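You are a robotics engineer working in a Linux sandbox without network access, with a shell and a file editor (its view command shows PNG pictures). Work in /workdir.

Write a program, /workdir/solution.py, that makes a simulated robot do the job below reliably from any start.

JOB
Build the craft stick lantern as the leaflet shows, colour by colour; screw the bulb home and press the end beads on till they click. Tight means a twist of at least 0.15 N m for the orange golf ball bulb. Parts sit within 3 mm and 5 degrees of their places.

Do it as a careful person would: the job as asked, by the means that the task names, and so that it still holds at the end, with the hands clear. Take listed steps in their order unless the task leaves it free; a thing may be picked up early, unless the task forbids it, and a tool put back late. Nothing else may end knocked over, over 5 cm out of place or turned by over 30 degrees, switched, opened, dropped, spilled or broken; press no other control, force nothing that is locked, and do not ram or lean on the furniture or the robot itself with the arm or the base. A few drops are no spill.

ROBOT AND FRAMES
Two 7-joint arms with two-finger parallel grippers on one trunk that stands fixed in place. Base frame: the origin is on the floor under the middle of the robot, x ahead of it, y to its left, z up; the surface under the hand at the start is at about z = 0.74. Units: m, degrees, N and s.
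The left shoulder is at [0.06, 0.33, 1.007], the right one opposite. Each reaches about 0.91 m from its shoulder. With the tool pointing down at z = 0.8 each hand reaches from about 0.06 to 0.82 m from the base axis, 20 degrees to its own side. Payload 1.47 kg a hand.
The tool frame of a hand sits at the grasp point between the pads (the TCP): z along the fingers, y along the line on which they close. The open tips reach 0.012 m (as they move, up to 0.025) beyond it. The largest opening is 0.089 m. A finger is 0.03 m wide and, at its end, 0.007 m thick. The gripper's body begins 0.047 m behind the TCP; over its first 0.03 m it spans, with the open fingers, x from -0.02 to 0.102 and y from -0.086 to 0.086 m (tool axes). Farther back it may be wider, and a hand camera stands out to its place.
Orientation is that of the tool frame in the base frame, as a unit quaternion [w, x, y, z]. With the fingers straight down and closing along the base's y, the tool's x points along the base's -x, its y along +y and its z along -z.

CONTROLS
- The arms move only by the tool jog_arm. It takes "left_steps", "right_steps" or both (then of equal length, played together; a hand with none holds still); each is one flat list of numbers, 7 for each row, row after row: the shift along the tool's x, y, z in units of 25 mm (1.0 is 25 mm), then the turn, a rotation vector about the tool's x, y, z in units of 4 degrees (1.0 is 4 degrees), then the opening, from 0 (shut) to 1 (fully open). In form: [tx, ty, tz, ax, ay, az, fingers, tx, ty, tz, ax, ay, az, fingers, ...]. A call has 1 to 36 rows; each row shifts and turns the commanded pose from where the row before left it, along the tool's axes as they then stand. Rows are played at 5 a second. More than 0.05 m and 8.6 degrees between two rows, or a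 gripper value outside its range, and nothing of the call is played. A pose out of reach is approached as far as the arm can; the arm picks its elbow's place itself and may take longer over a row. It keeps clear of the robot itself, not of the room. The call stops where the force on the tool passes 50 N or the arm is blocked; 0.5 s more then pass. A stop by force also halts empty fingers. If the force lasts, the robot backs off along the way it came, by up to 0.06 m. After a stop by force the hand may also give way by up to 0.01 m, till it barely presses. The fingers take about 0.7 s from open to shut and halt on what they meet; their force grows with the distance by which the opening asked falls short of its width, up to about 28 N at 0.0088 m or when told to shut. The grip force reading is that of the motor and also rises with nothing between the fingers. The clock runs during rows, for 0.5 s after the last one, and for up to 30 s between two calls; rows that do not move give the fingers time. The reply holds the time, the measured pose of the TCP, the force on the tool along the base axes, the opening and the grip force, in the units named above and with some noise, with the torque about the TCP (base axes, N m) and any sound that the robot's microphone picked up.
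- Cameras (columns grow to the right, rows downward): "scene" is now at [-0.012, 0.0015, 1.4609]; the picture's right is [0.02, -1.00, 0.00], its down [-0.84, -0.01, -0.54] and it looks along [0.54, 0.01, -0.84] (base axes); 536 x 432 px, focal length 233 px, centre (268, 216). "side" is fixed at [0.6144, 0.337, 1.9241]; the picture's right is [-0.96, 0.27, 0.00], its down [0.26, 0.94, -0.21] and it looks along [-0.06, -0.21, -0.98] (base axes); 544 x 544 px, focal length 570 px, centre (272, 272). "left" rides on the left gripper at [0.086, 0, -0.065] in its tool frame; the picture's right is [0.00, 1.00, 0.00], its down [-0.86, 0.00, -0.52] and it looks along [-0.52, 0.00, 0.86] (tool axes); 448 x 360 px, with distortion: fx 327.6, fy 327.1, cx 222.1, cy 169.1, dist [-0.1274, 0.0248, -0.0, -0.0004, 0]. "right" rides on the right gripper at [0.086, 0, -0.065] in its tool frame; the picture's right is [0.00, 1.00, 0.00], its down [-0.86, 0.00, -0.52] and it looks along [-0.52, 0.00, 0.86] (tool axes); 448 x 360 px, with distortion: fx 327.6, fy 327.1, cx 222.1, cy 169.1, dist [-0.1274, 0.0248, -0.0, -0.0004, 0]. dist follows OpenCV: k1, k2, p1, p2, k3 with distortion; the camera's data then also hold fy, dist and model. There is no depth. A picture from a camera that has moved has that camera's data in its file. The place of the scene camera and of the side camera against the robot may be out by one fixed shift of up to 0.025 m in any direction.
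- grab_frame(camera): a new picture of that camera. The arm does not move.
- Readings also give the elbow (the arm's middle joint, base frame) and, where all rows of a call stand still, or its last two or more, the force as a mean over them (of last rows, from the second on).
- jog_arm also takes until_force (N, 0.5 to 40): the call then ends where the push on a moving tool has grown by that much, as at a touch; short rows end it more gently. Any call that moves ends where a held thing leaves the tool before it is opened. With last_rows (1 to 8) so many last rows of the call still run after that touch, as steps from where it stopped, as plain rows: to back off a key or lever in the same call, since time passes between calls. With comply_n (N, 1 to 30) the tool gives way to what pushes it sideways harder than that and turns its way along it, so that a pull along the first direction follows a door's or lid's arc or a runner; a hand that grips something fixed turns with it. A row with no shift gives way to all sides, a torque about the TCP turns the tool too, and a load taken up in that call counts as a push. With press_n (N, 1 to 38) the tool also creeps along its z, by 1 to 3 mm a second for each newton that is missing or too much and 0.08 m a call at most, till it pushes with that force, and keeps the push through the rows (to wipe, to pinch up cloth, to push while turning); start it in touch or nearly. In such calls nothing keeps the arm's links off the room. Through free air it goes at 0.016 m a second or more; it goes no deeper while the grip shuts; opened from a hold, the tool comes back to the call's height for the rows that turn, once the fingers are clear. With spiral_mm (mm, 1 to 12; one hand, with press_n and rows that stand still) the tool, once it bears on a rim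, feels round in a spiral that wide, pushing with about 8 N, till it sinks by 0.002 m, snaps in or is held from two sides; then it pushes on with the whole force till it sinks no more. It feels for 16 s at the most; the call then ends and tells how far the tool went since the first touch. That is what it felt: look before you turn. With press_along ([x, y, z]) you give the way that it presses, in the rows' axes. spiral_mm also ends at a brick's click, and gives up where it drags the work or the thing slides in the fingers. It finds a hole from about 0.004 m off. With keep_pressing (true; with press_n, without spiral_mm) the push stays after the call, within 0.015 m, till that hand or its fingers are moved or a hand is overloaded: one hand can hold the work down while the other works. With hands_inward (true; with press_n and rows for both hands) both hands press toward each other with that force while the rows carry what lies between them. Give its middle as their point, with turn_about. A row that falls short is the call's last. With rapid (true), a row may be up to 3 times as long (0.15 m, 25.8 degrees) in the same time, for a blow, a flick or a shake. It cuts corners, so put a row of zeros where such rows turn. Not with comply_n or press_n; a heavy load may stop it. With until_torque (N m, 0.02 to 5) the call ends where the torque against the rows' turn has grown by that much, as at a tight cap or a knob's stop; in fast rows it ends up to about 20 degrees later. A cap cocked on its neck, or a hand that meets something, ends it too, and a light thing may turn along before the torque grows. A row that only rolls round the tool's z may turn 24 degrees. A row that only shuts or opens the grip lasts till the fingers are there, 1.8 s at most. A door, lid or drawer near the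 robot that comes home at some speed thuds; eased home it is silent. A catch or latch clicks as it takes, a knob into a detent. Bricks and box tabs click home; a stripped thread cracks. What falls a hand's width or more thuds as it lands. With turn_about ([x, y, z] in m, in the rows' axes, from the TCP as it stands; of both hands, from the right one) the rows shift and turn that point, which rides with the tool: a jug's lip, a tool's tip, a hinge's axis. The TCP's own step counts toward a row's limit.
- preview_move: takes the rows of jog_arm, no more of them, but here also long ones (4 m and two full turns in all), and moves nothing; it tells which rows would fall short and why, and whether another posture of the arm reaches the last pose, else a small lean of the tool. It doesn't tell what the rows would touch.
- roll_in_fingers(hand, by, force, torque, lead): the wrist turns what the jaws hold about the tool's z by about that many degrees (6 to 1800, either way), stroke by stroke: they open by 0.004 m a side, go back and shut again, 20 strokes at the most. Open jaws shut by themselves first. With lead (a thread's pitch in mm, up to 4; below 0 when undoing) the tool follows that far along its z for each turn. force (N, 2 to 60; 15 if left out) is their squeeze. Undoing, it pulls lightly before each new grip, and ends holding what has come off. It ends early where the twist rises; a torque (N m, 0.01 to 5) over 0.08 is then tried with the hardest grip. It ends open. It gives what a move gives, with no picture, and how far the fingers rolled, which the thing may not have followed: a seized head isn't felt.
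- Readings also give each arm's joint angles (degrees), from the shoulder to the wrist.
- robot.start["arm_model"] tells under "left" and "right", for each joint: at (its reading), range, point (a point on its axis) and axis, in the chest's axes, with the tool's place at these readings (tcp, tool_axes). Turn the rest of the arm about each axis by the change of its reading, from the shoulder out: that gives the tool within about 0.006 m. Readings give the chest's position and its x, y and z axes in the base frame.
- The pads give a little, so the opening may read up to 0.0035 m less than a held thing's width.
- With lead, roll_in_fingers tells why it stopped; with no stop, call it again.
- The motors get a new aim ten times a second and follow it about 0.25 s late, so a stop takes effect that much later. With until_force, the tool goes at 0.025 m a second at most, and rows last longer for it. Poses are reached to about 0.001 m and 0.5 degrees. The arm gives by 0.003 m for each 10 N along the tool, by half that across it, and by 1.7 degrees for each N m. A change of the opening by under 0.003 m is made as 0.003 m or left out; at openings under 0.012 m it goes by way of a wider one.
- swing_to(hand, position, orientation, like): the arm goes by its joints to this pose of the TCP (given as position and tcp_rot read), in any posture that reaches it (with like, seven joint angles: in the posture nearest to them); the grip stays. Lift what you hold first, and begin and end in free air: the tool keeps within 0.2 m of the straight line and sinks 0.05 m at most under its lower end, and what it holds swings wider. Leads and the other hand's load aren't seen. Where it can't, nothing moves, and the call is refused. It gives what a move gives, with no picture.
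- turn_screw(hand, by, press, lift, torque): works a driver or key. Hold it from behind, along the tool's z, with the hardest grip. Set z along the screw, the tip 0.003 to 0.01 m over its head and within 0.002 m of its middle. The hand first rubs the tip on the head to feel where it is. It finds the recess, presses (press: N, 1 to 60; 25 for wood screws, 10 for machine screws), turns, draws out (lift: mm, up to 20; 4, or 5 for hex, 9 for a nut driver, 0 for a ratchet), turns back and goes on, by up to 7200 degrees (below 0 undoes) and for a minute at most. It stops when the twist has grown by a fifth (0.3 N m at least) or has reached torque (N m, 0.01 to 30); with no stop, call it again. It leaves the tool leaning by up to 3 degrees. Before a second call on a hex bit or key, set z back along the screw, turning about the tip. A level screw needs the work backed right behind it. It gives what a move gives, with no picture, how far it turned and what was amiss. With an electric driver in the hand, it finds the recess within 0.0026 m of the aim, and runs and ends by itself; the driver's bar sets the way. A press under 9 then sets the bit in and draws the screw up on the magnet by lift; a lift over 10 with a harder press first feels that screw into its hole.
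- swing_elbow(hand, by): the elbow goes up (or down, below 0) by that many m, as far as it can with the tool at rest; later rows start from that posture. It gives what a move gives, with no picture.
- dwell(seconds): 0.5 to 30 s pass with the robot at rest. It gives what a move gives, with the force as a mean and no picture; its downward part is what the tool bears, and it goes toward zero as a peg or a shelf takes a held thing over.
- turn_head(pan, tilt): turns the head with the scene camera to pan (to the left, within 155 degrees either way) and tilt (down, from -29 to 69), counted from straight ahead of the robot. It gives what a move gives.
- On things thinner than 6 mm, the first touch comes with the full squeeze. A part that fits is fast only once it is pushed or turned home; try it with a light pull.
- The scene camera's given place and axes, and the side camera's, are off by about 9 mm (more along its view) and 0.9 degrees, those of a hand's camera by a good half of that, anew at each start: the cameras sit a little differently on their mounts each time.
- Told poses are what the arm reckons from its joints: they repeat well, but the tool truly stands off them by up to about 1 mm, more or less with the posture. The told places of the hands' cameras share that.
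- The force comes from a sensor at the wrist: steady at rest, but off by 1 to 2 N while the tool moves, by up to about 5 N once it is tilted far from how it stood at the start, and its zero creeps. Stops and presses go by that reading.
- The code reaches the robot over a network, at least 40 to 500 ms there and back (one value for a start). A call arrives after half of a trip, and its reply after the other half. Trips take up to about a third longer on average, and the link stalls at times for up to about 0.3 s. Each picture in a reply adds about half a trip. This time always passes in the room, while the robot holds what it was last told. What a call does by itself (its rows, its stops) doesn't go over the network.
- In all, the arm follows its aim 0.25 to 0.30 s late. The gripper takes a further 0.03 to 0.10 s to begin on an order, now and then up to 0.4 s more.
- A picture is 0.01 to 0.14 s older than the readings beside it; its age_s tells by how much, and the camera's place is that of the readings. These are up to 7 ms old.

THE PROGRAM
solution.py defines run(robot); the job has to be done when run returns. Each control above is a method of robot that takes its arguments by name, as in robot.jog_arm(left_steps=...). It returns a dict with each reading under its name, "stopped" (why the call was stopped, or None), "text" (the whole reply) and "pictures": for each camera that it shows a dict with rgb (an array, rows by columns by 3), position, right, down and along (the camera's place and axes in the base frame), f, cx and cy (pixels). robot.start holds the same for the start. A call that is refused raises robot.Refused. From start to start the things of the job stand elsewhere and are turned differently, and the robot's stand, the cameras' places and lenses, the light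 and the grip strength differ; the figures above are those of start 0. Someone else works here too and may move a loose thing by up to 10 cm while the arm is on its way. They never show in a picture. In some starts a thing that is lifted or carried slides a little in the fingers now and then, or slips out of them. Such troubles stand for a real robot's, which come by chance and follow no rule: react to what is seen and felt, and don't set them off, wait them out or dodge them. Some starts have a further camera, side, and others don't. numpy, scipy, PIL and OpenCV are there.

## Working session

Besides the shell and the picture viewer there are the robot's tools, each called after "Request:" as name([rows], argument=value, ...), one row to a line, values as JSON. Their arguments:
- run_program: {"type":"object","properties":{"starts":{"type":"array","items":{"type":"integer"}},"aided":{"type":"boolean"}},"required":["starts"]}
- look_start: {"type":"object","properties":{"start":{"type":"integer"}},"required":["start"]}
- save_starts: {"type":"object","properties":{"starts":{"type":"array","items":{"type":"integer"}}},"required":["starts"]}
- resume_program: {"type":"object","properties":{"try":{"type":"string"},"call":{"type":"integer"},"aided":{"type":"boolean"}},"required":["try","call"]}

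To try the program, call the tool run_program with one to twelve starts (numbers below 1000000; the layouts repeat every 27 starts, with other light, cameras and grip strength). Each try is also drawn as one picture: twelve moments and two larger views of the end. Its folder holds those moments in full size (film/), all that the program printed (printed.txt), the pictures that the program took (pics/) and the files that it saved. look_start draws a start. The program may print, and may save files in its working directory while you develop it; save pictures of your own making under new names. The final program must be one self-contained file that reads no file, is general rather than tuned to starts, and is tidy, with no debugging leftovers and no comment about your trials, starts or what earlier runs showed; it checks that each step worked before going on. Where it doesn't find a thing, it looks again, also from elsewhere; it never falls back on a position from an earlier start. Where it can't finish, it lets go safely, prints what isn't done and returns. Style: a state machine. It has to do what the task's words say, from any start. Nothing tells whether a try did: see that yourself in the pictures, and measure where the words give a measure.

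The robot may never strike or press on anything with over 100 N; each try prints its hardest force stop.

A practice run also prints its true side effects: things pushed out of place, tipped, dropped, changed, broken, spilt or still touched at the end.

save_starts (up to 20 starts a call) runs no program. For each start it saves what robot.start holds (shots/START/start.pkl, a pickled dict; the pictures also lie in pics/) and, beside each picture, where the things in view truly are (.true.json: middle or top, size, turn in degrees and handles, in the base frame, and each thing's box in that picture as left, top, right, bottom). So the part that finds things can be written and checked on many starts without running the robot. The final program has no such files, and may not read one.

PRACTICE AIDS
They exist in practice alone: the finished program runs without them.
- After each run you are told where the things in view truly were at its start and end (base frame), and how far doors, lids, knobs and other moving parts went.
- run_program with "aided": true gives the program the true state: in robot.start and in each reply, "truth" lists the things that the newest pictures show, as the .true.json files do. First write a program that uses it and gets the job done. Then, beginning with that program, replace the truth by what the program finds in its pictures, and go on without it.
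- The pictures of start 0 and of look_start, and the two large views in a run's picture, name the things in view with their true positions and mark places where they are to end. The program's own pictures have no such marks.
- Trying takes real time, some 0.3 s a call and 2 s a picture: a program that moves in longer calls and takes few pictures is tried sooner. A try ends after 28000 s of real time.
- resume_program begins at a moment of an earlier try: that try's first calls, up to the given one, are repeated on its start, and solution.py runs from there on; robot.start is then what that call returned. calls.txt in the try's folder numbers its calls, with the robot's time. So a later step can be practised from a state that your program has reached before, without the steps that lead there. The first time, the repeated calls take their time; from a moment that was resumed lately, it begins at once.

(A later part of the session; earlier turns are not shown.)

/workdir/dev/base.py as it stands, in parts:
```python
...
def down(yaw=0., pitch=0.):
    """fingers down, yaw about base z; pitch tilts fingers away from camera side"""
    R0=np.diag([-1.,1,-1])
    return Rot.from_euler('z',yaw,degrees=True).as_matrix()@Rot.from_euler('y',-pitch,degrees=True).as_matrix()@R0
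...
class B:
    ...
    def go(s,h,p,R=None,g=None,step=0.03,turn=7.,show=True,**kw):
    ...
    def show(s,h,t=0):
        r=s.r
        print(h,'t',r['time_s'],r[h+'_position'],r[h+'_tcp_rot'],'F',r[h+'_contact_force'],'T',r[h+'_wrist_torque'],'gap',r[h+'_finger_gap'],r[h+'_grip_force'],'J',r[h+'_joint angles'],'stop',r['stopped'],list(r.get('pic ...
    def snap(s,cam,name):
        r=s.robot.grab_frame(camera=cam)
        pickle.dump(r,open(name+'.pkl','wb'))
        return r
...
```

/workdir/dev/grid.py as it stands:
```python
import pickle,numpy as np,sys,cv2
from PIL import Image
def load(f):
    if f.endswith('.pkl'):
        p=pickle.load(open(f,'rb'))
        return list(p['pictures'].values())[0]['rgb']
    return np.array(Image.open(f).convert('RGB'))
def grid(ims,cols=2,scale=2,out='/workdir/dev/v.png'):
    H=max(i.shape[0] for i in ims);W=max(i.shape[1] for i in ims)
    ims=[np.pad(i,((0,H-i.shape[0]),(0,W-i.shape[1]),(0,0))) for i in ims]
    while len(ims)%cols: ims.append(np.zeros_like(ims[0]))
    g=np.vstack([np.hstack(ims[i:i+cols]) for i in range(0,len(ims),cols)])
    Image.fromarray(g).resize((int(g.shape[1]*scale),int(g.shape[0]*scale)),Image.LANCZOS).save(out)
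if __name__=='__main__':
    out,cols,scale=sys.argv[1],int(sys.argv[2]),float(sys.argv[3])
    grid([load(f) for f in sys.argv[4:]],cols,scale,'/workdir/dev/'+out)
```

View /workdir/dev/v.png

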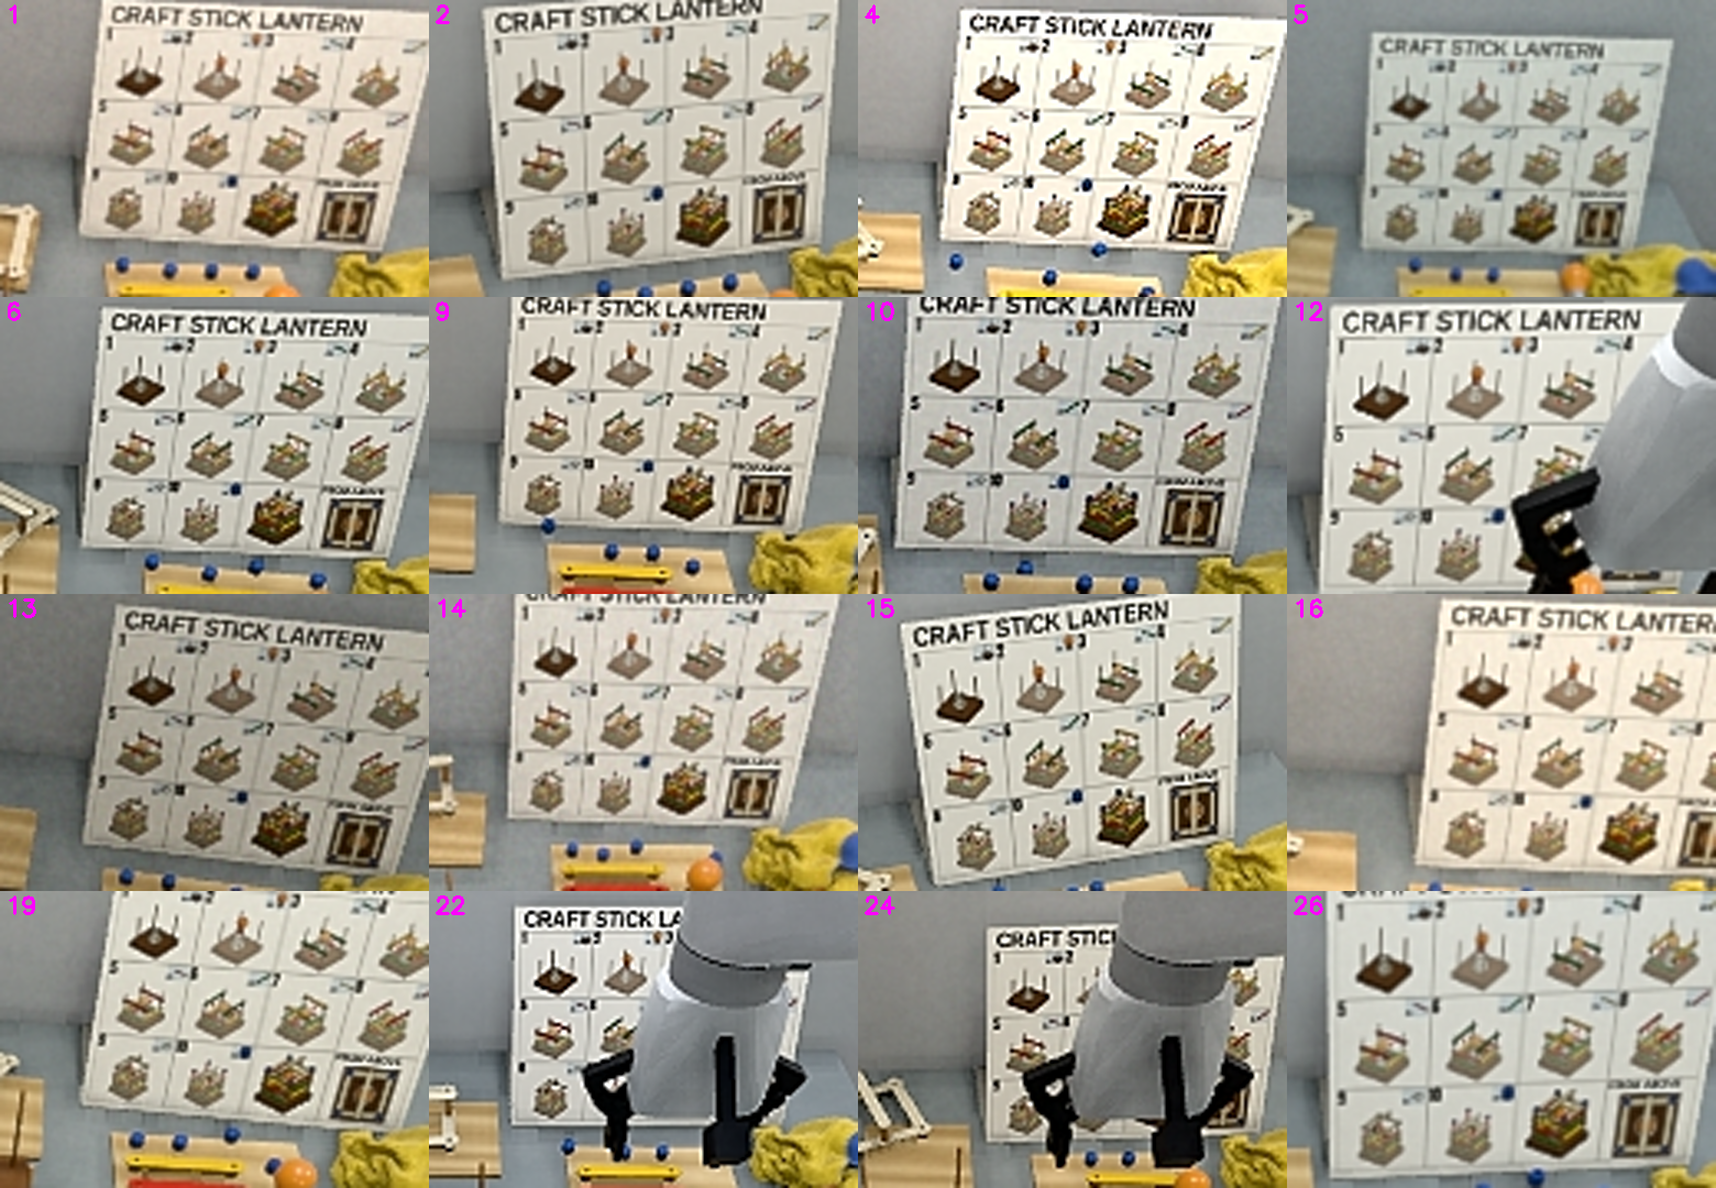

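```bash
cd /workdir; cat dev/base.py > solution.py; cat >> solution.py <<'E'
def run(robot):
    b=B(robot)
    def jog(h,rr,**kw):
        t=time.time()
        b.r=robot.jog_arm(**{h+'_steps':[float(v) for r in rr for v in r]},**kw); b.show(h,time.time()-t)
    Z=[0,0,0,0,0,0,1]
    h='right'
    b.go(h,[0.33,-0.33,0.95],down(-40,0)); jog(h,[Z]*3)
    print('fast moves back and forth')
    for i in range(2):
        jog(h,[[0,1.9,0,0,0,0,1]]*3); jog(h,[[0,-1.9,0,0,0,0,1]]*3)
    jog(h,[Z]); jog(h,[Z]*3)
    print('small moves')
    for d in (0.2,0.2,0.5,-0.2,-0.2,-0.5):
        jog(h,[[d/25,0,0,0,0,0,1]])
    for d in (0.2,0.2,-0.4):
        jog(h,[[0,0,0,0,0,d/4,1]])
    print('touch')
    for g in (1,0.7,0.5,0.3,0.2,0.0):
        b.go(h,[0.33,-0.33,0.785],down(-40,0),g=g,show=False)
        jog(h,[[0,0,0,0,0,0,g]]*3)
        jog(h,[[0,0,0.06,0,0,0,g]]*30,until_force=3)
        jog(h,[[0,0,0,0,0,0,g]]*2)
    print(b.r['text'])
    b.go(h,[0.35,-0.25,1.0],down(0,0),g=1)
    b.go('left',[0.40,0.17,0.95],down(0,0))
    b.go(h,[0.40,-0.12,1.05],down(45,30))
    b.go(h,[0.40,-0.12,1.08],down(90,55)); b.snap(h,'g0')
    b.go('left',[0.40,0.17,0.95],down(0,0),g=0.22);b.go('left',[0.40,0.17,0.95],down(0,0),g=0.22); b.snap(h,'g1')
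    b.go('left',[0.40,0.17,0.95],down(-90,0)); b.snap(h,'g2'); b.snap('left','g2l')
    b.go('left',[0.40,0.17,0.95],down(-90,0),g=0.6);b.go('left',[0.40,0.17,0.95],down(-90,0)); b.snap(h,'g3'); b.snap('left','g3l')
    b.go('left',[0.40,0.17,0.95],down(-90,0),g=1);b.go('left',[0.40,0.17,0.95],down(-90,0)); b.snap(h,'g4')
    r=robot.preview_move(left_steps=[-30,0,0,0,0,0,1]); print(r)
    r=robot.preview_move(left_steps=[-1,0,0,0,0,0,1]); print(r)
E
```

```text
(no output)
```

Request:
run_program(starts=[19])

```text
start 19: the program ran to its end; ended at 109 s after 61 calls; force stops 0; side effects: none; picture: runs/006_start19/film.png
truly, at the start (base frame, m): lantern base middle [0.633, 0.035, 0.813], turned -84.0 degrees; green slat middle [0.534, 0.199, 0.752], turned -135.0 degrees; green slat middle [0.573, -0.303, 0.756], turned 61.0 degrees; yellow slat middle [0.556, 0.36, 0.756], turned -87.0 degrees; yellow slat middle [0.772, 0.371, 0.756], turned -87.0 degrees; red slat middle [0.694, -0.234, 0.756], turned -88.0 degrees; red slat middle [0.686, 0.367, 0.756], turned -87.0 degrees; green slat middle [0.408, -0.265, 0.748], turned 70.0 degrees; green slat middle [0.599, 0.362, 0.756], turned -87.0 degrees; yellow slat middle [0.711, 0.225, 0.756], turned 1.0 degrees; yellow slat middle [0.737, -0.233, 0.756], turned -88.0 degrees; red slat middle [0.729, 0.369, 0.756], turned -87.0 degrees; red slat middle [0.651, -0.235, 0.756], turned -88.0 degrees; handle frame middle [0.893, 0.076, 0.769], turned -25.0 degrees; orange golf ball bulb middle [0.686, -0.344, 0.785], turned 92.0 degrees; blue end bead middle [0.778, -0.176, 0.757], turned 92.0 degrees
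truly, at the end (base frame, m): lantern base middle [0.633, 0.035, 0.813], turned -84.0 degrees; green slat middle [0.534, 0.199, 0.752], turned -135.0 degrees; green slat middle [0.573, -0.303, 0.756], turned 61.0 degrees; yellow slat middle [0.556, 0.36, 0.756], turned -87.0 degrees; yellow slat middle [0.772, 0.371, 0.756], turned -87.0 degrees; red slat middle [0.694, -0.234, 0.756], turned -88.0 degrees; red slat middle [0.686, 0.367, 0.756], turned -87.0 degrees; green slat middle [0.408, -0.265, 0.748], turned 70.0 degrees; green slat middle [0.599, 0.362, 0.756], turned -87.0 degrees; yellow slat middle [0.711, 0.225, 0.756], turned 1.0 degrees; yellow slat middle [0.737, -0.233, 0.756], turned -88.0 degrees; red slat middle [0.729, 0.369, 0.756], turned -87.0 degrees; red slat middle [0.651, -0.235, 0.756], turned -88.0 degrees; handle frame middle [0.893, 0.076, 0.769], turned -25.0 degrees; orange golf ball bulb middle [0.686, -0.344, 0.785], turned 92.0 degrees; blue end bead middle [0.778, -0.176, 0.757], turned 92.0 degrees
51, -0.2496, 1.0006] [-0.001, 0.0, 1.0, 0.0] F [-0.1, 0.2, -0.3] T [-0.03, -0.02, 0.0] gap 0.0888 0.1 J [-77.2, -83.8, 48.3, 135.7, 53.4, 112.7, 137.1] stop None [] 3.2s
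left t 91.8 [0.4001, 0.1696, 0.9493] [0.0, 0.0, 1.0, 0.001] F [0.2, 0.1, 0.1] T [-0.02, 0.02, 0.01] gap 0.0888 0.0 J [-53.6, -49.1, 64.3, 133.8, 44.2, 77.4, 168.2] stop None [] 5.8s
right t 94.2 [0.3999, -0.12, 1.0498] [0.238, -0.37, 0.892, 0.1] F [-0.1, 0.3, -0.1] T [-0.03, -0.02, -0.08] gap 0.0888 0.0 J [-62.5, -82.6, 45.3, 139.4, 79.0, 102.3, 110.8] stop None [] 3.5s
right t 96.5 [0.4005, -0.1203, 1.0804] [0.33, -0.625, 0.628, 0.326] F [0.0, 0.4, 0.0] T [-0.04, 0.04, -0.09] gap 0.0888 0.1 J [-69.7, -49.4, 49.1, 134.8, 82.1, 115.3, 61.7] stop None [] 2.3s
left t 98.3 [0.3999, 0.1703, 0.9506] [0.0, 0.0, 1.0, 0.0] F [-0.1, -0.1, -0.2] T [0.02, -0.02, 0.0] gap 0.0196 0.0 J [-53.5, -49.0, 64.1, 133.7, 44.0, 77.5, 168.1] stop None [] 1.6s
left t 99.3 [0.4003, 0.1703, 0.9495] [0.0, 0.0, 1.0, 0.0] F [-0.1, -0.2, -0.1] T [0.04, -0.01, 0.0] gap 0.0196 0.1 J [-53.6, -49.0, 64.2, 133.8, 44.1, 77.4, 168.1] stop None [] 1.3s
left t 102.8 [0.4008, 0.1703, 0.95] [-0.001, 0.706, 0.708, 0.0] F [-0.1, -0.1, 0.0] T [0.01, -0.01, 0.0] gap 0.0196 0.0 J [-37.3, -31.2, 55.5, 135.6, 27.7, 66.2, 91.9] stop None [] 4.7s
left t 104.8 [0.3998, 0.1702, 0.9497] [-0.001, 0.706, 0.708, 0.0] F [-0.1, -0.2, -0.2] T [0.02, 0.0, 0.0] gap 0.0536 0.1 J [-37.2, -31.4, 55.4, 135.7, 27.9, 66.3, 91.8] stop None [] 1.8s
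left t 105.6 [0.3998, 0.1694, 0.9498] [0.002, 0.709, 0.705, -0.003] F [0.0, -0.1, -0.2] T [0.01, 0.0, 0.0] gap 0.0536 0.0 J [-36.9, -31.3, 55.0, 135.9, 28.2, 66.1, 91.1] stop None [] 1.3s
left t 107.2 [0.4007, 0.1703, 0.951] [-0.001, 0.707, 0.707, 0.0] F [0.1, 0.2, -0.1] T [-0.01, 0.01, 0.01] gap 0.0884 0.1 J [-37.3, -31.3, 55.4, 135.5, 27.7, 66.4, 91.9] stop None [] 1.3s
left t 108.1 [0.3995, 0.1701, 0.9494] [0.001, 0.706, 0.708, 0.003] F [-0.1, -0.2, -0.1] T [0.04, -0.01, 0.0] gap 0.0884 0.1 J [-36.8, -31.9, 55.2, 136.2, 28.1, 65.8, 91.8] stop None [] 1.1s
{'stopped': None, 'text': 'left hand would fall short: row 1 (row 1: the arm would meet the other arm; short by 0.47 m and 0.0 degrees; no clear posture reaches the last pose from here)', 'left hand would fall short': 'row 1 (row 1: the arm would meet the other arm; short by 0.47 m and 0.0 degrees; no clear posture reaches the last pose from here)', 'pictures': {}}
{'stopped': None, 'text': 'every row is in reach', 'every row is in reach': '', 'pictures': {}}
```

```bash
cd /workdir; R=runs/006_start19; head -50 $R/printed.txt | cut -c1-230; python3 dev/grid.py v.png 3 1.4 $R/g{0,1,2,3,4}.pkl $R/g2l.pkl
```

```text
right t 3.2 [0.3302, -0.3303, 0.9493] [0.001, 0.343, 0.939, 0.0] F [-0.1, 0.0, -0.1] T [0.0, 0.0, 0.01] gap 0.0888 0.1 J [-66.7, -69.0, 49.1, 150.3, 45.0, 89.4, 175.4] stop None [] 2.9s
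right t 4.5 [0.3303, -0.3302, 0.9498] [0.001, 0.342, 0.94, 0.001] F [0.0, 0.0, -0.2] T [-0.01, 0.0, 0.0] gap 0.0888 0.0 J [-66.6, -68.8, 49.0, 150.2, 44.9, 89.4, 175.4] stop None [] 1.2s
fast moves back and forth
right t 6.6 [0.4212, -0.2217, 0.9504] [0.001, 0.341, 0.94, 0.0] F [0.1, 0.2, -0.1] T [-0.03, 0.02, 0.0] gap 0.0888 0.0 J [-97.2, -105.3, 50.3, 128.2, 76.8, 130.3, 175.2] stop None [] 2.5s
right t 8.7 [0.3305, -0.3301, 0.9504] [0.001, 0.341, 0.94, 0.0] F [0.3, 0.0, 0.0] T [0.0, 0.04, 0.0] gap 0.0888 0.1 J [-96.2, -102.1, 48.3, 145.8, 60.1, 122.5, 153.6] stop None [] 2.6s
right t 10.9 [0.4217, -0.2205, 0.9508] [0.001, 0.341, 0.94, 0.0] F [-0.1, 0.3, -0.1] T [-0.05, -0.01, 0.0] gap 0.0888 0.1 J [-97.4, -105.5, 50.1, 128.0, 77.0, 130.6, 175.3] stop None [] 2.3s
right t 12.4 [0.3297, -0.3299, 0.9503] [0.001, 0.341, 0.94, 0.001] F [0.3, 0.3, 0.2] T [-0.05, 0.04, 0.0] gap 0.0888 0.0 J [-96.3, -102.3, 48.1, 145.9, 60.1, 122.8, 153.5] stop None [] 2.1s
right t 13.3 [0.3299, -0.3298, 0.9502] [0.001, 0.341, 0.94, 0.0] F [0.2, 0.1, 0.0] T [-0.02, 0.03, -0.01] gap 0.0888 0.0 J [-96.3, -102.4, 48.1, 145.8, 60.1, 122.8, 153.5] stop None [] 0.9s
right t 14.6 [0.3299, -0.3298, 0.9502] [0.001, 0.341, 0.94, 0.0] F [0.2, 0.2, 0.1] T [-0.03, 0.04, 0.0] gap 0.0888 0.1 J [-96.3, -102.4, 48.1, 145.8, 60.1, 122.8, 153.5] stop None [] 1.0s
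small moves
right t 15.5 [0.3299, -0.3298, 0.9502] [0.001, 0.341, 0.94, 0.0] F [0.2, 0.2, 0.2] T [-0.03, 0.03, -0.01] gap 0.0888 0.1 J [-96.3, -102.4, 48.1, 145.8, 60.1, 122.8, 153.5] stop None [] 0.8s
right t 16.4 [0.3299, -0.3298, 0.9502] [0.001, 0.341, 0.94, 0.0] F [0.2, 0.1, 0.2] T [-0.02, 0.04, 0.0] gap 0.0888 0.1 J [-96.3, -102.4, 48.1, 145.8, 60.1, 122.8, 153.5] stop None [] 1.2s
right t 17.3 [0.3287, -0.33, 0.9503] [0.001, 0.341, 0.94, 0.0] F [0.1, 0.1, 0.3] T [-0.02, 0.02, 0.0] gap 0.0888 0.1 J [-96.2, -102.4, 48.0, 146.0, 59.9, 122.8, 153.4] stop None [] 1.2s
right t 18.2 [0.3287, -0.33, 0.9503] [0.001, 0.341, 0.94, 0.0] F [0.1, 0.1, 0.2] T [-0.01, 0.02, 0.0] gap 0.0888 0.0 J [-96.2, -102.4, 48.1, 146.0, 59.9, 122.8, 153.4] stop None [] 1.3s
right t 19.1 [0.3299, -0.3298, 0.9503] [0.001, 0.341, 0.94, 0.0] F [0.0, 0.1, -0.1] T [0.0, 0.01, 0.0] gap 0.0888 0.0 J [-96.3, -102.4, 48.2, 145.8, 60.1, 122.8, 153.5] stop None [] 0.8s
right t 20.1 [0.3298, -0.3309, 0.9503] [0.001, 0.341, 0.94, 0.0] F [0.0, 0.2, -0.2] T [-0.03, 0.0, 0.0] gap 0.0888 0.0 J [-96.4, -102.2, 48.2, 145.8, 60.0, 122.7, 153.4] stop None [] 1.3s
right t 21.0 [0.3298, -0.3308, 0.9503] [0.001, 0.341, 0.94, 0.0] F [0.2, 0.2, 0.0] T [-0.03, 0.03, 0.0] gap 0.0888 0.1 J [-96.4, -102.2, 48.2, 145.8, 60.1, 122.7, 153.4] stop None [] 1.4s
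right t 22.0 [0.3298, -0.3308, 0.9503] [0.001, 0.345, 0.938, 0.0] F [0.3, 0.1, -0.1] T [-0.01, 0.05, 0.0] gap 0.0888 0.0 J [-96.5, -102.3, 48.2, 145.8, 60.1, 122.8, 153.8] stop None [] 1.5s
right t 22.9 [0.3298, -0.3309, 0.9503] [0.001, 0.341, 0.94, 0.0] F [0.2, 0.0, -0.1] T [0.0, 0.03, 0.0] gap 0.0888 0.1 J [-96.4, -102.2, 48.2, 145.8, 60.0, 122.6, 153.4] stop None [] 1.1s
touch
right t 26.1 [0.3296, -0.3299, 0.8127] [0.001, 0.341, 0.94, 0.0] F [0.0, -0.1, 0.3] T [0.02, 0.01, 0.0] gap 0.0888 0.0 J [-75.7, -99.5, 77.4, 160.2, 81.3, 103.1, 164.0] stop None [] 1.7s
right t 32.8 [0.3296, -0.33, 0.8127] [0.001, 0.341, 0.94, 0.0] F [-0.1, 0.0, 0.3] T [0.01, -0.01, 0.0] gap 0.0888 0.0 J [-75.7, -99.6, 77.4, 160.2, 81.3, 103.1, 164.0] stop None [] 8.0s
right t 33.9 [0.3296, -0.33, 0.8127] [0.001, 0.341, 0.94, 0.0] F [-0.1, 0.0, 0.2] T [0.0, -0.01, 0.0] gap 0.0888 0.0 J [-75.7, -99.5, 77.4, 160.2, 81.3, 103.1, 164.0] stop None [] 1.1s
right t 36.1 [0.3296, -0.33, 0.8127] [0.001, 0.341, 0.94, 0.0] F [0.0, 0.0, 0.2] T [0.0, 0.0, 0.0] gap 0.062 0.1 J [-75.7, -99.6, 77.4, 160.2, 81.3, 103.1, 164.0] stop None [] 1.2s
right t 42.9 [0.3296, -0.33, 0.8127] [0.001, 0.341, 0.94, 0.0] F [0.1, 0.0, 0.2] T [0.0, 0.02, 0.0] gap 0.062 0.0 J [-75.7, -99.5, 77.4, 160.2, 81.3, 103.1, 164.0] stop None [] 6.3s
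right t 44.0 [0.3296, -0.33, 0.8127] [0.001, 0.341, 0.94, 0.0] F [-0.1, 0.1, 0.2] T [-0.01, -0.01, -0.01] gap 0.062 0.1 J [-75.7, -99.6, 77.4, 160.2, 81.3, 103.1, 164.0] stop None [] 1.9s
right t 46.8 [0.3296, -0.33, 0.8127] [0.001, 0.341, 0.94, 0.0] F [-0.1, 0.0, 0.3] T [0.0, -0.01, -0.01] gap 0.044 0.0 J [-75.7, -99.6, 77.4, 160.2, 81.3, 103.1, 164.0] stop None [] 1.6s
right t 53.6 [0.3296, -0.33, 0.8127] [0.001, 0.341, 0.94, 0.0] F [0.0, 0.1, 0.3] T [-0.01, 0.0, -0.01] gap 0.044 0.2 J [-75.7, -99.5, 77.4, 160.2, 81.3, 103.1, 164.0] stop None [] 8.2s
right t 54.7 [0.3296, -0.33, 0.8127] [0.001, 0.341, 0.94, 0.0] F [-0.1, 0.0, 0.3] T [0.0, -0.01, -0.01] gap 0.044 0.1 J [-75.7, -99.6, 77.4, 160.2, 81.3, 103.1, 164.0] stop None [] 1.4s
right t 57.4 [0.3296, -0.33, 0.8127] [0.001, 0.341, 0.94, 0.0] F [-0.1, 0.1, 0.3] T [-0.01, 0.0, 0.0] gap 0.0268 0.0 J [-75.7, -99.6, 77.4, 160.2, 81.3, 103.1, 164.0] stop None [] 1.7s
right t 64.1 [0.3296, -0.33, 0.8127] [0.001, 0.341, 0.94, 0.0] F [-0.2, 0.0, 0.2] T [-0.01, -0.03, -0.01] gap 0.0268 0.0 J [-75.7, -99.5, 77.4, 160.2, 81.3, 103.1, 164.0] stop None [] 8.7s
right t 65.2 [0.3296, -0.33, 0.8127] [0.001, 0.341, 0.94, 0.0] F [-0.2, 0.1, 0.4] T [-0.02, -0.02, -0.01] gap 0.0268 0.1 J [-75.7, -99.6, 77.4, 160.2, 81.3, 103.1, 164.0] stop None [] 1.5s
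right t 67.4 [0.3296, -0.33, 0.8127] [0.001, 0.341, 0.94, 0.0] F [-0.2, 0.1, 0.4] T [-0.01, -0.02, -0.01] gap 0.018 0.1 J [-75.7, -99.6, 77.4, 160.2, 81.3, 103.1, 164.0] stop None [] 1.5s
right t 74.1 [0.3296, -0.33, 0.8127] [0.001, 0.341, 0.94, 0.0] F [-0.1, 0.1, 0.3] T [-0.02, -0.02, -0.01] gap 0.018 0.1 J [-75.7, -99.5, 77.4, 160.2, 81.3, 103.1, 164.0] stop None [] 7.2s
right t 75.2 [0.3296, -0.33, 0.8127] [0.001, 0.341, 0.94, 0.0] F [-0.2, 0.1, 0.3] T [-0.03, -0.02, -0.01] gap 0.018 0.0 J [-75.7, -99.6, 77.4, 160.2, 81.3, 103.1, 164.0] stop None [] 1.8s
right t 78.1 [0.3296, -0.33, 0.8127] [0.001, 0.341, 0.94, 0.0] F [-0.2, 0.2, 0.3] T [-0.03, -0.02, -0.01] gap 0.0 22.3 J [-75.7, -99.5, 77.4, 160.2, 81.3, 103.1, 164.0] stop None [] 2.5s
right t 84.8 [0.3296, -0.33, 0.8127] [0.001, 0.341, 0.94, 0.0] F [-0.3, 0.1, 0.4] T [-0.01, -0.03, 0.0] gap 0.0 22.3 J [-75.7, -99.6, 77.4, 160.2, 81.3, 103.1, 164.0] stop None [] 8.9s
right t 85.9 [0.3296, -0.33, 0.8127] [0.001, 0.341, 0.94, 0.0] F [-0.2, 0.0, 0.3] T [0.0, -0.03, 0.0] gap 0.0 22.2 J [-75.7, -99.5, 77.4, 160.2, 81.3, 103.1, 164.0] stop None [] 2.0s
time_s: 85.9
left_position: [0.2576, 0.5473, 1.0435]
left_tcp_rot: [0.001, 0.0, 1.0, 0.0]
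left_contact_force: [-0.1, -0.1, -0.1]
left_mean force: [-0.15, -0.1, -0.1]
left_wrist_torque: [0.02, -0.02, 0.0]
left_finger_gap: 0.0888
left_grip_force: 0.0
left_joint angles: [-39.9, -37.0, -5.8, 136.7, -3.5, 80.2, 136.1]
left_elbow: [-0.047, 0.2482, 1.2721]
right_position: [0.3296, -0.33, 0.8127]
right_tcp_rot: [0.001, 0.341, 0.94, 0.0]
```

View /workdir/dev/v.png

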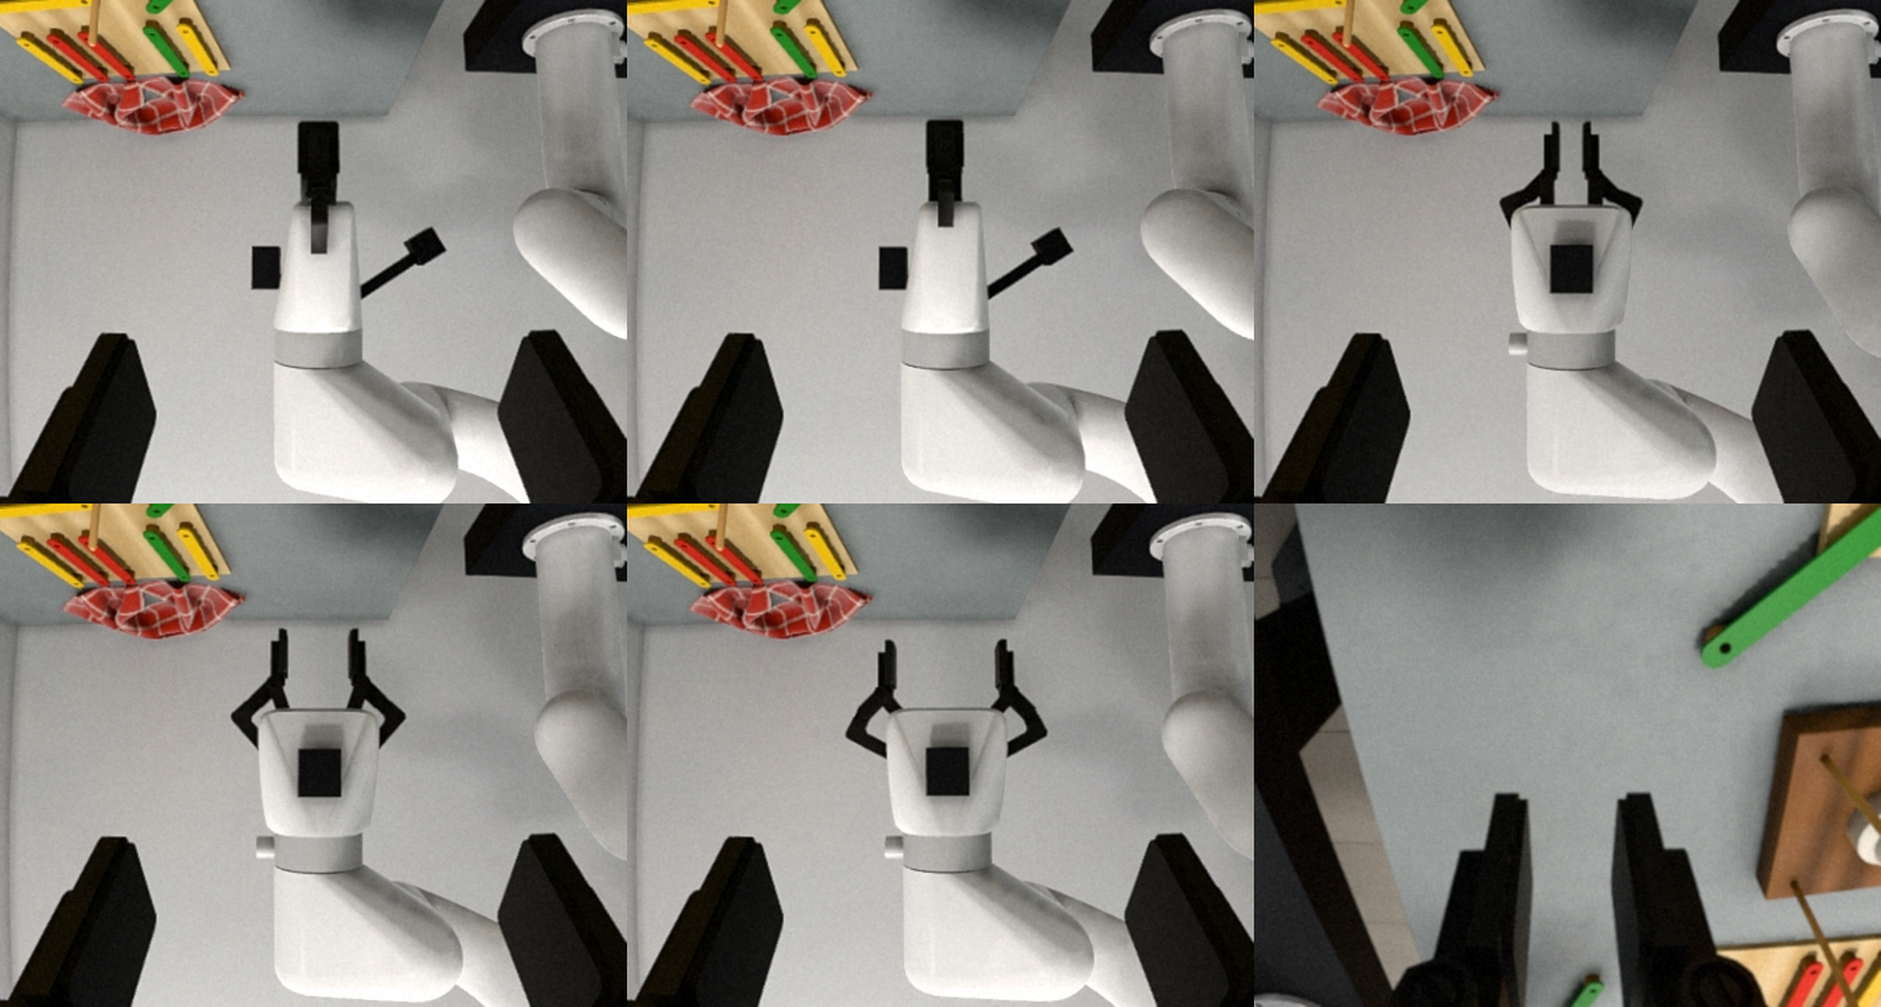

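```bash
cd /workdir; cat > dev/t1.py <<'E'
import pickle,numpy as np,re,json
from scipy.spatial.transform import Rotation as Rot
np.set_printoptions(precision=4,suppress=True,linewidth=150)
def rel(pos,q,pic):
    w,x,y,z=q;R=Rot.from_quat([x,y,z,w]).as_matrix()
    C=np.array([pic['right'],pic['down'],pic['along']]).T
    M=R.T@C
    a=np.radians(31.1); M0=np.array([[0,1,0],[-np.cos(a),0,-np.sin(a)],[-np.sin(a),0,np.cos(a)]]).T
    return R.T@(np.array(pic['position'])-pos)*1000, np.degrees(Rot.from_matrix(M@M0.T).as_rotvec())
for s in range(6):
    d=pickle.load(open(f'shots/{s}/start.pkl','rb'))
    for h in('left','right'):
        p=d['pictures'][h]
        print(s,h,*rel(d[h+'_position'],d[h+'_tcp_rot'],p),p['cx'],p['cy'],p['fy'],p['dist'])
L=open('runs/005_start0/printed.txt').read().split('\n')
for i,l in enumerate(L):
    n=l.split(' ')[0]
    if n and n!='right':
        a=re.findall(r'\[([^\]]*)\]',L[i+1]); pos=np.array(eval(a[0])); q=eval(a[1])
        print(n,*rel(pos,q,pickle.load(open(f'runs/005_start0/{n}.pkl','rb'))['pictures']['right']))
E
python3 dev/t1.py
```

```text
0 left [ 86.2   0.8 -64.6] [-0.1157 -0.0563 -0.0849] 222.1 169.1 327.1 [-0.1274  0.0248 -0.     -0.0004  0.    ]
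0 right [ 87.   -0.8 -65.2] [-0.0503 -0.0003 -0.0291] 222.1 169.1 327.1 [-0.1274  0.0248 -0.     -0.0004  0.    ]
1 left [ 85.5006  -0.229  -64.7   ] [-0.0784  0.0743  0.0409] 222.1 169.1 327.1 [-0.1274  0.0248 -0.     -0.0004  0.    ]
1 right [ 86.5698   1.1    -65.1733] [-0.0513  0.0297 -0.0387] 222.1 169.1 327.1 [-0.1274  0.0248 -0.     -0.0004  0.    ]
2 left [ 86.4994  -0.373  -63.6   ] [-0.1192  0.0386 -0.0518] 222.1 169.1 327.1 [-0.1274  0.0248 -0.     -0.0004  0.    ]
2 right [ 84.8  -0.3 -65.5] [-0.0832  0.0616 -0.0534] 222.1 169.1 327.1 [-0.1274  0.0248 -0.     -0.0004  0.    ]
3 left [ 85.7713  -0.5283 -65.0717] [ 0.0524 -0.0115  0.0923] 222.1 169.1 327.1 [-0.1274  0.0248 -0.     -0.0004  0.    ]
3 right [ 86.1   1.1 -65.4] [ 0.0673 -0.0593  0.0122] 222.1 169.1 327.1 [-0.1274  0.0248 -0.     -0.0004  0.    ]
4 left [ 85.2006  -0.2296 -65.1   ] [-0.0698  0.0124  0.1319] 222.1 169.1 327.1 [-0.1274  0.0248 -0.     -0.0004  0.    ]
4 right [ 87.4   1.3 -65.4] [-0.0625 -0.0259  0.0721] 222.1 169.1 327.1 [-0.1274  0.0248 -0.     -0.0004  0.    ]
5 left [ 85.2   0.6 -64.8] [ 0.1134  0.0026 -0.0522] 222.1 169.1 327.1 [-0.1274  0.0248 -0.     -0.0004  0.    ]
5 right [ 87.7   0.4 -65.6] [ 0.0767 -0.0229 -0.12  ] 222.1 169.1 327.1 [-0.1274  0.0248 -0.     -0.0004  0.    ]
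slat0 [ 87.4  -1.  -64.7] [-0.076   0.0439 -0.0277]
slat1 [ 86.9324  -0.5819 -65.9027] [-0.0407  0.192  -0.0636]
slat2 [ 86.8631   0.6448 -66.0246] [-0.0684  0.0008 -0.0246]
bulb0 [ 87.2757  -1.1209 -64.9774] [ 0.05   -0.037  -0.0054]
bulb1 [ 87.2472   0.715  -64.636 ] [ 0.2839  0.0785 -0.0695]
bead0 [ 87.8618  -0.1159 -64.7511] [-0.1393 -0.1011 -0.2457]
base0 [ 87.3208  -1.0171 -65.2053] [-0.1079 -0.0339 -0.1156]
base1 [ 87.4527  -0.7182 -65.2963] [-0.0134 -0.1035 -0.0389]
base2 [ 86.8776  -0.561  -65.6411] [-0.2    -0.0641 -0.0895]
frame0 [ 87.915   -0.3508 -65.6681] [ 0.0003 -0.128  -0.0357]
frame1 [ 87.0569  -0.0845 -65.812 ] [-0.1581 -0.0924 -0.0659]
leaf0 [ 87.9349  -0.8067 -65.152 ] [-0.1653  0.0329 -0.056 ]
leaf1 [ 86.5252  -0.4    -65.7647] [-0.2179  0.0011 -0.0712]
```

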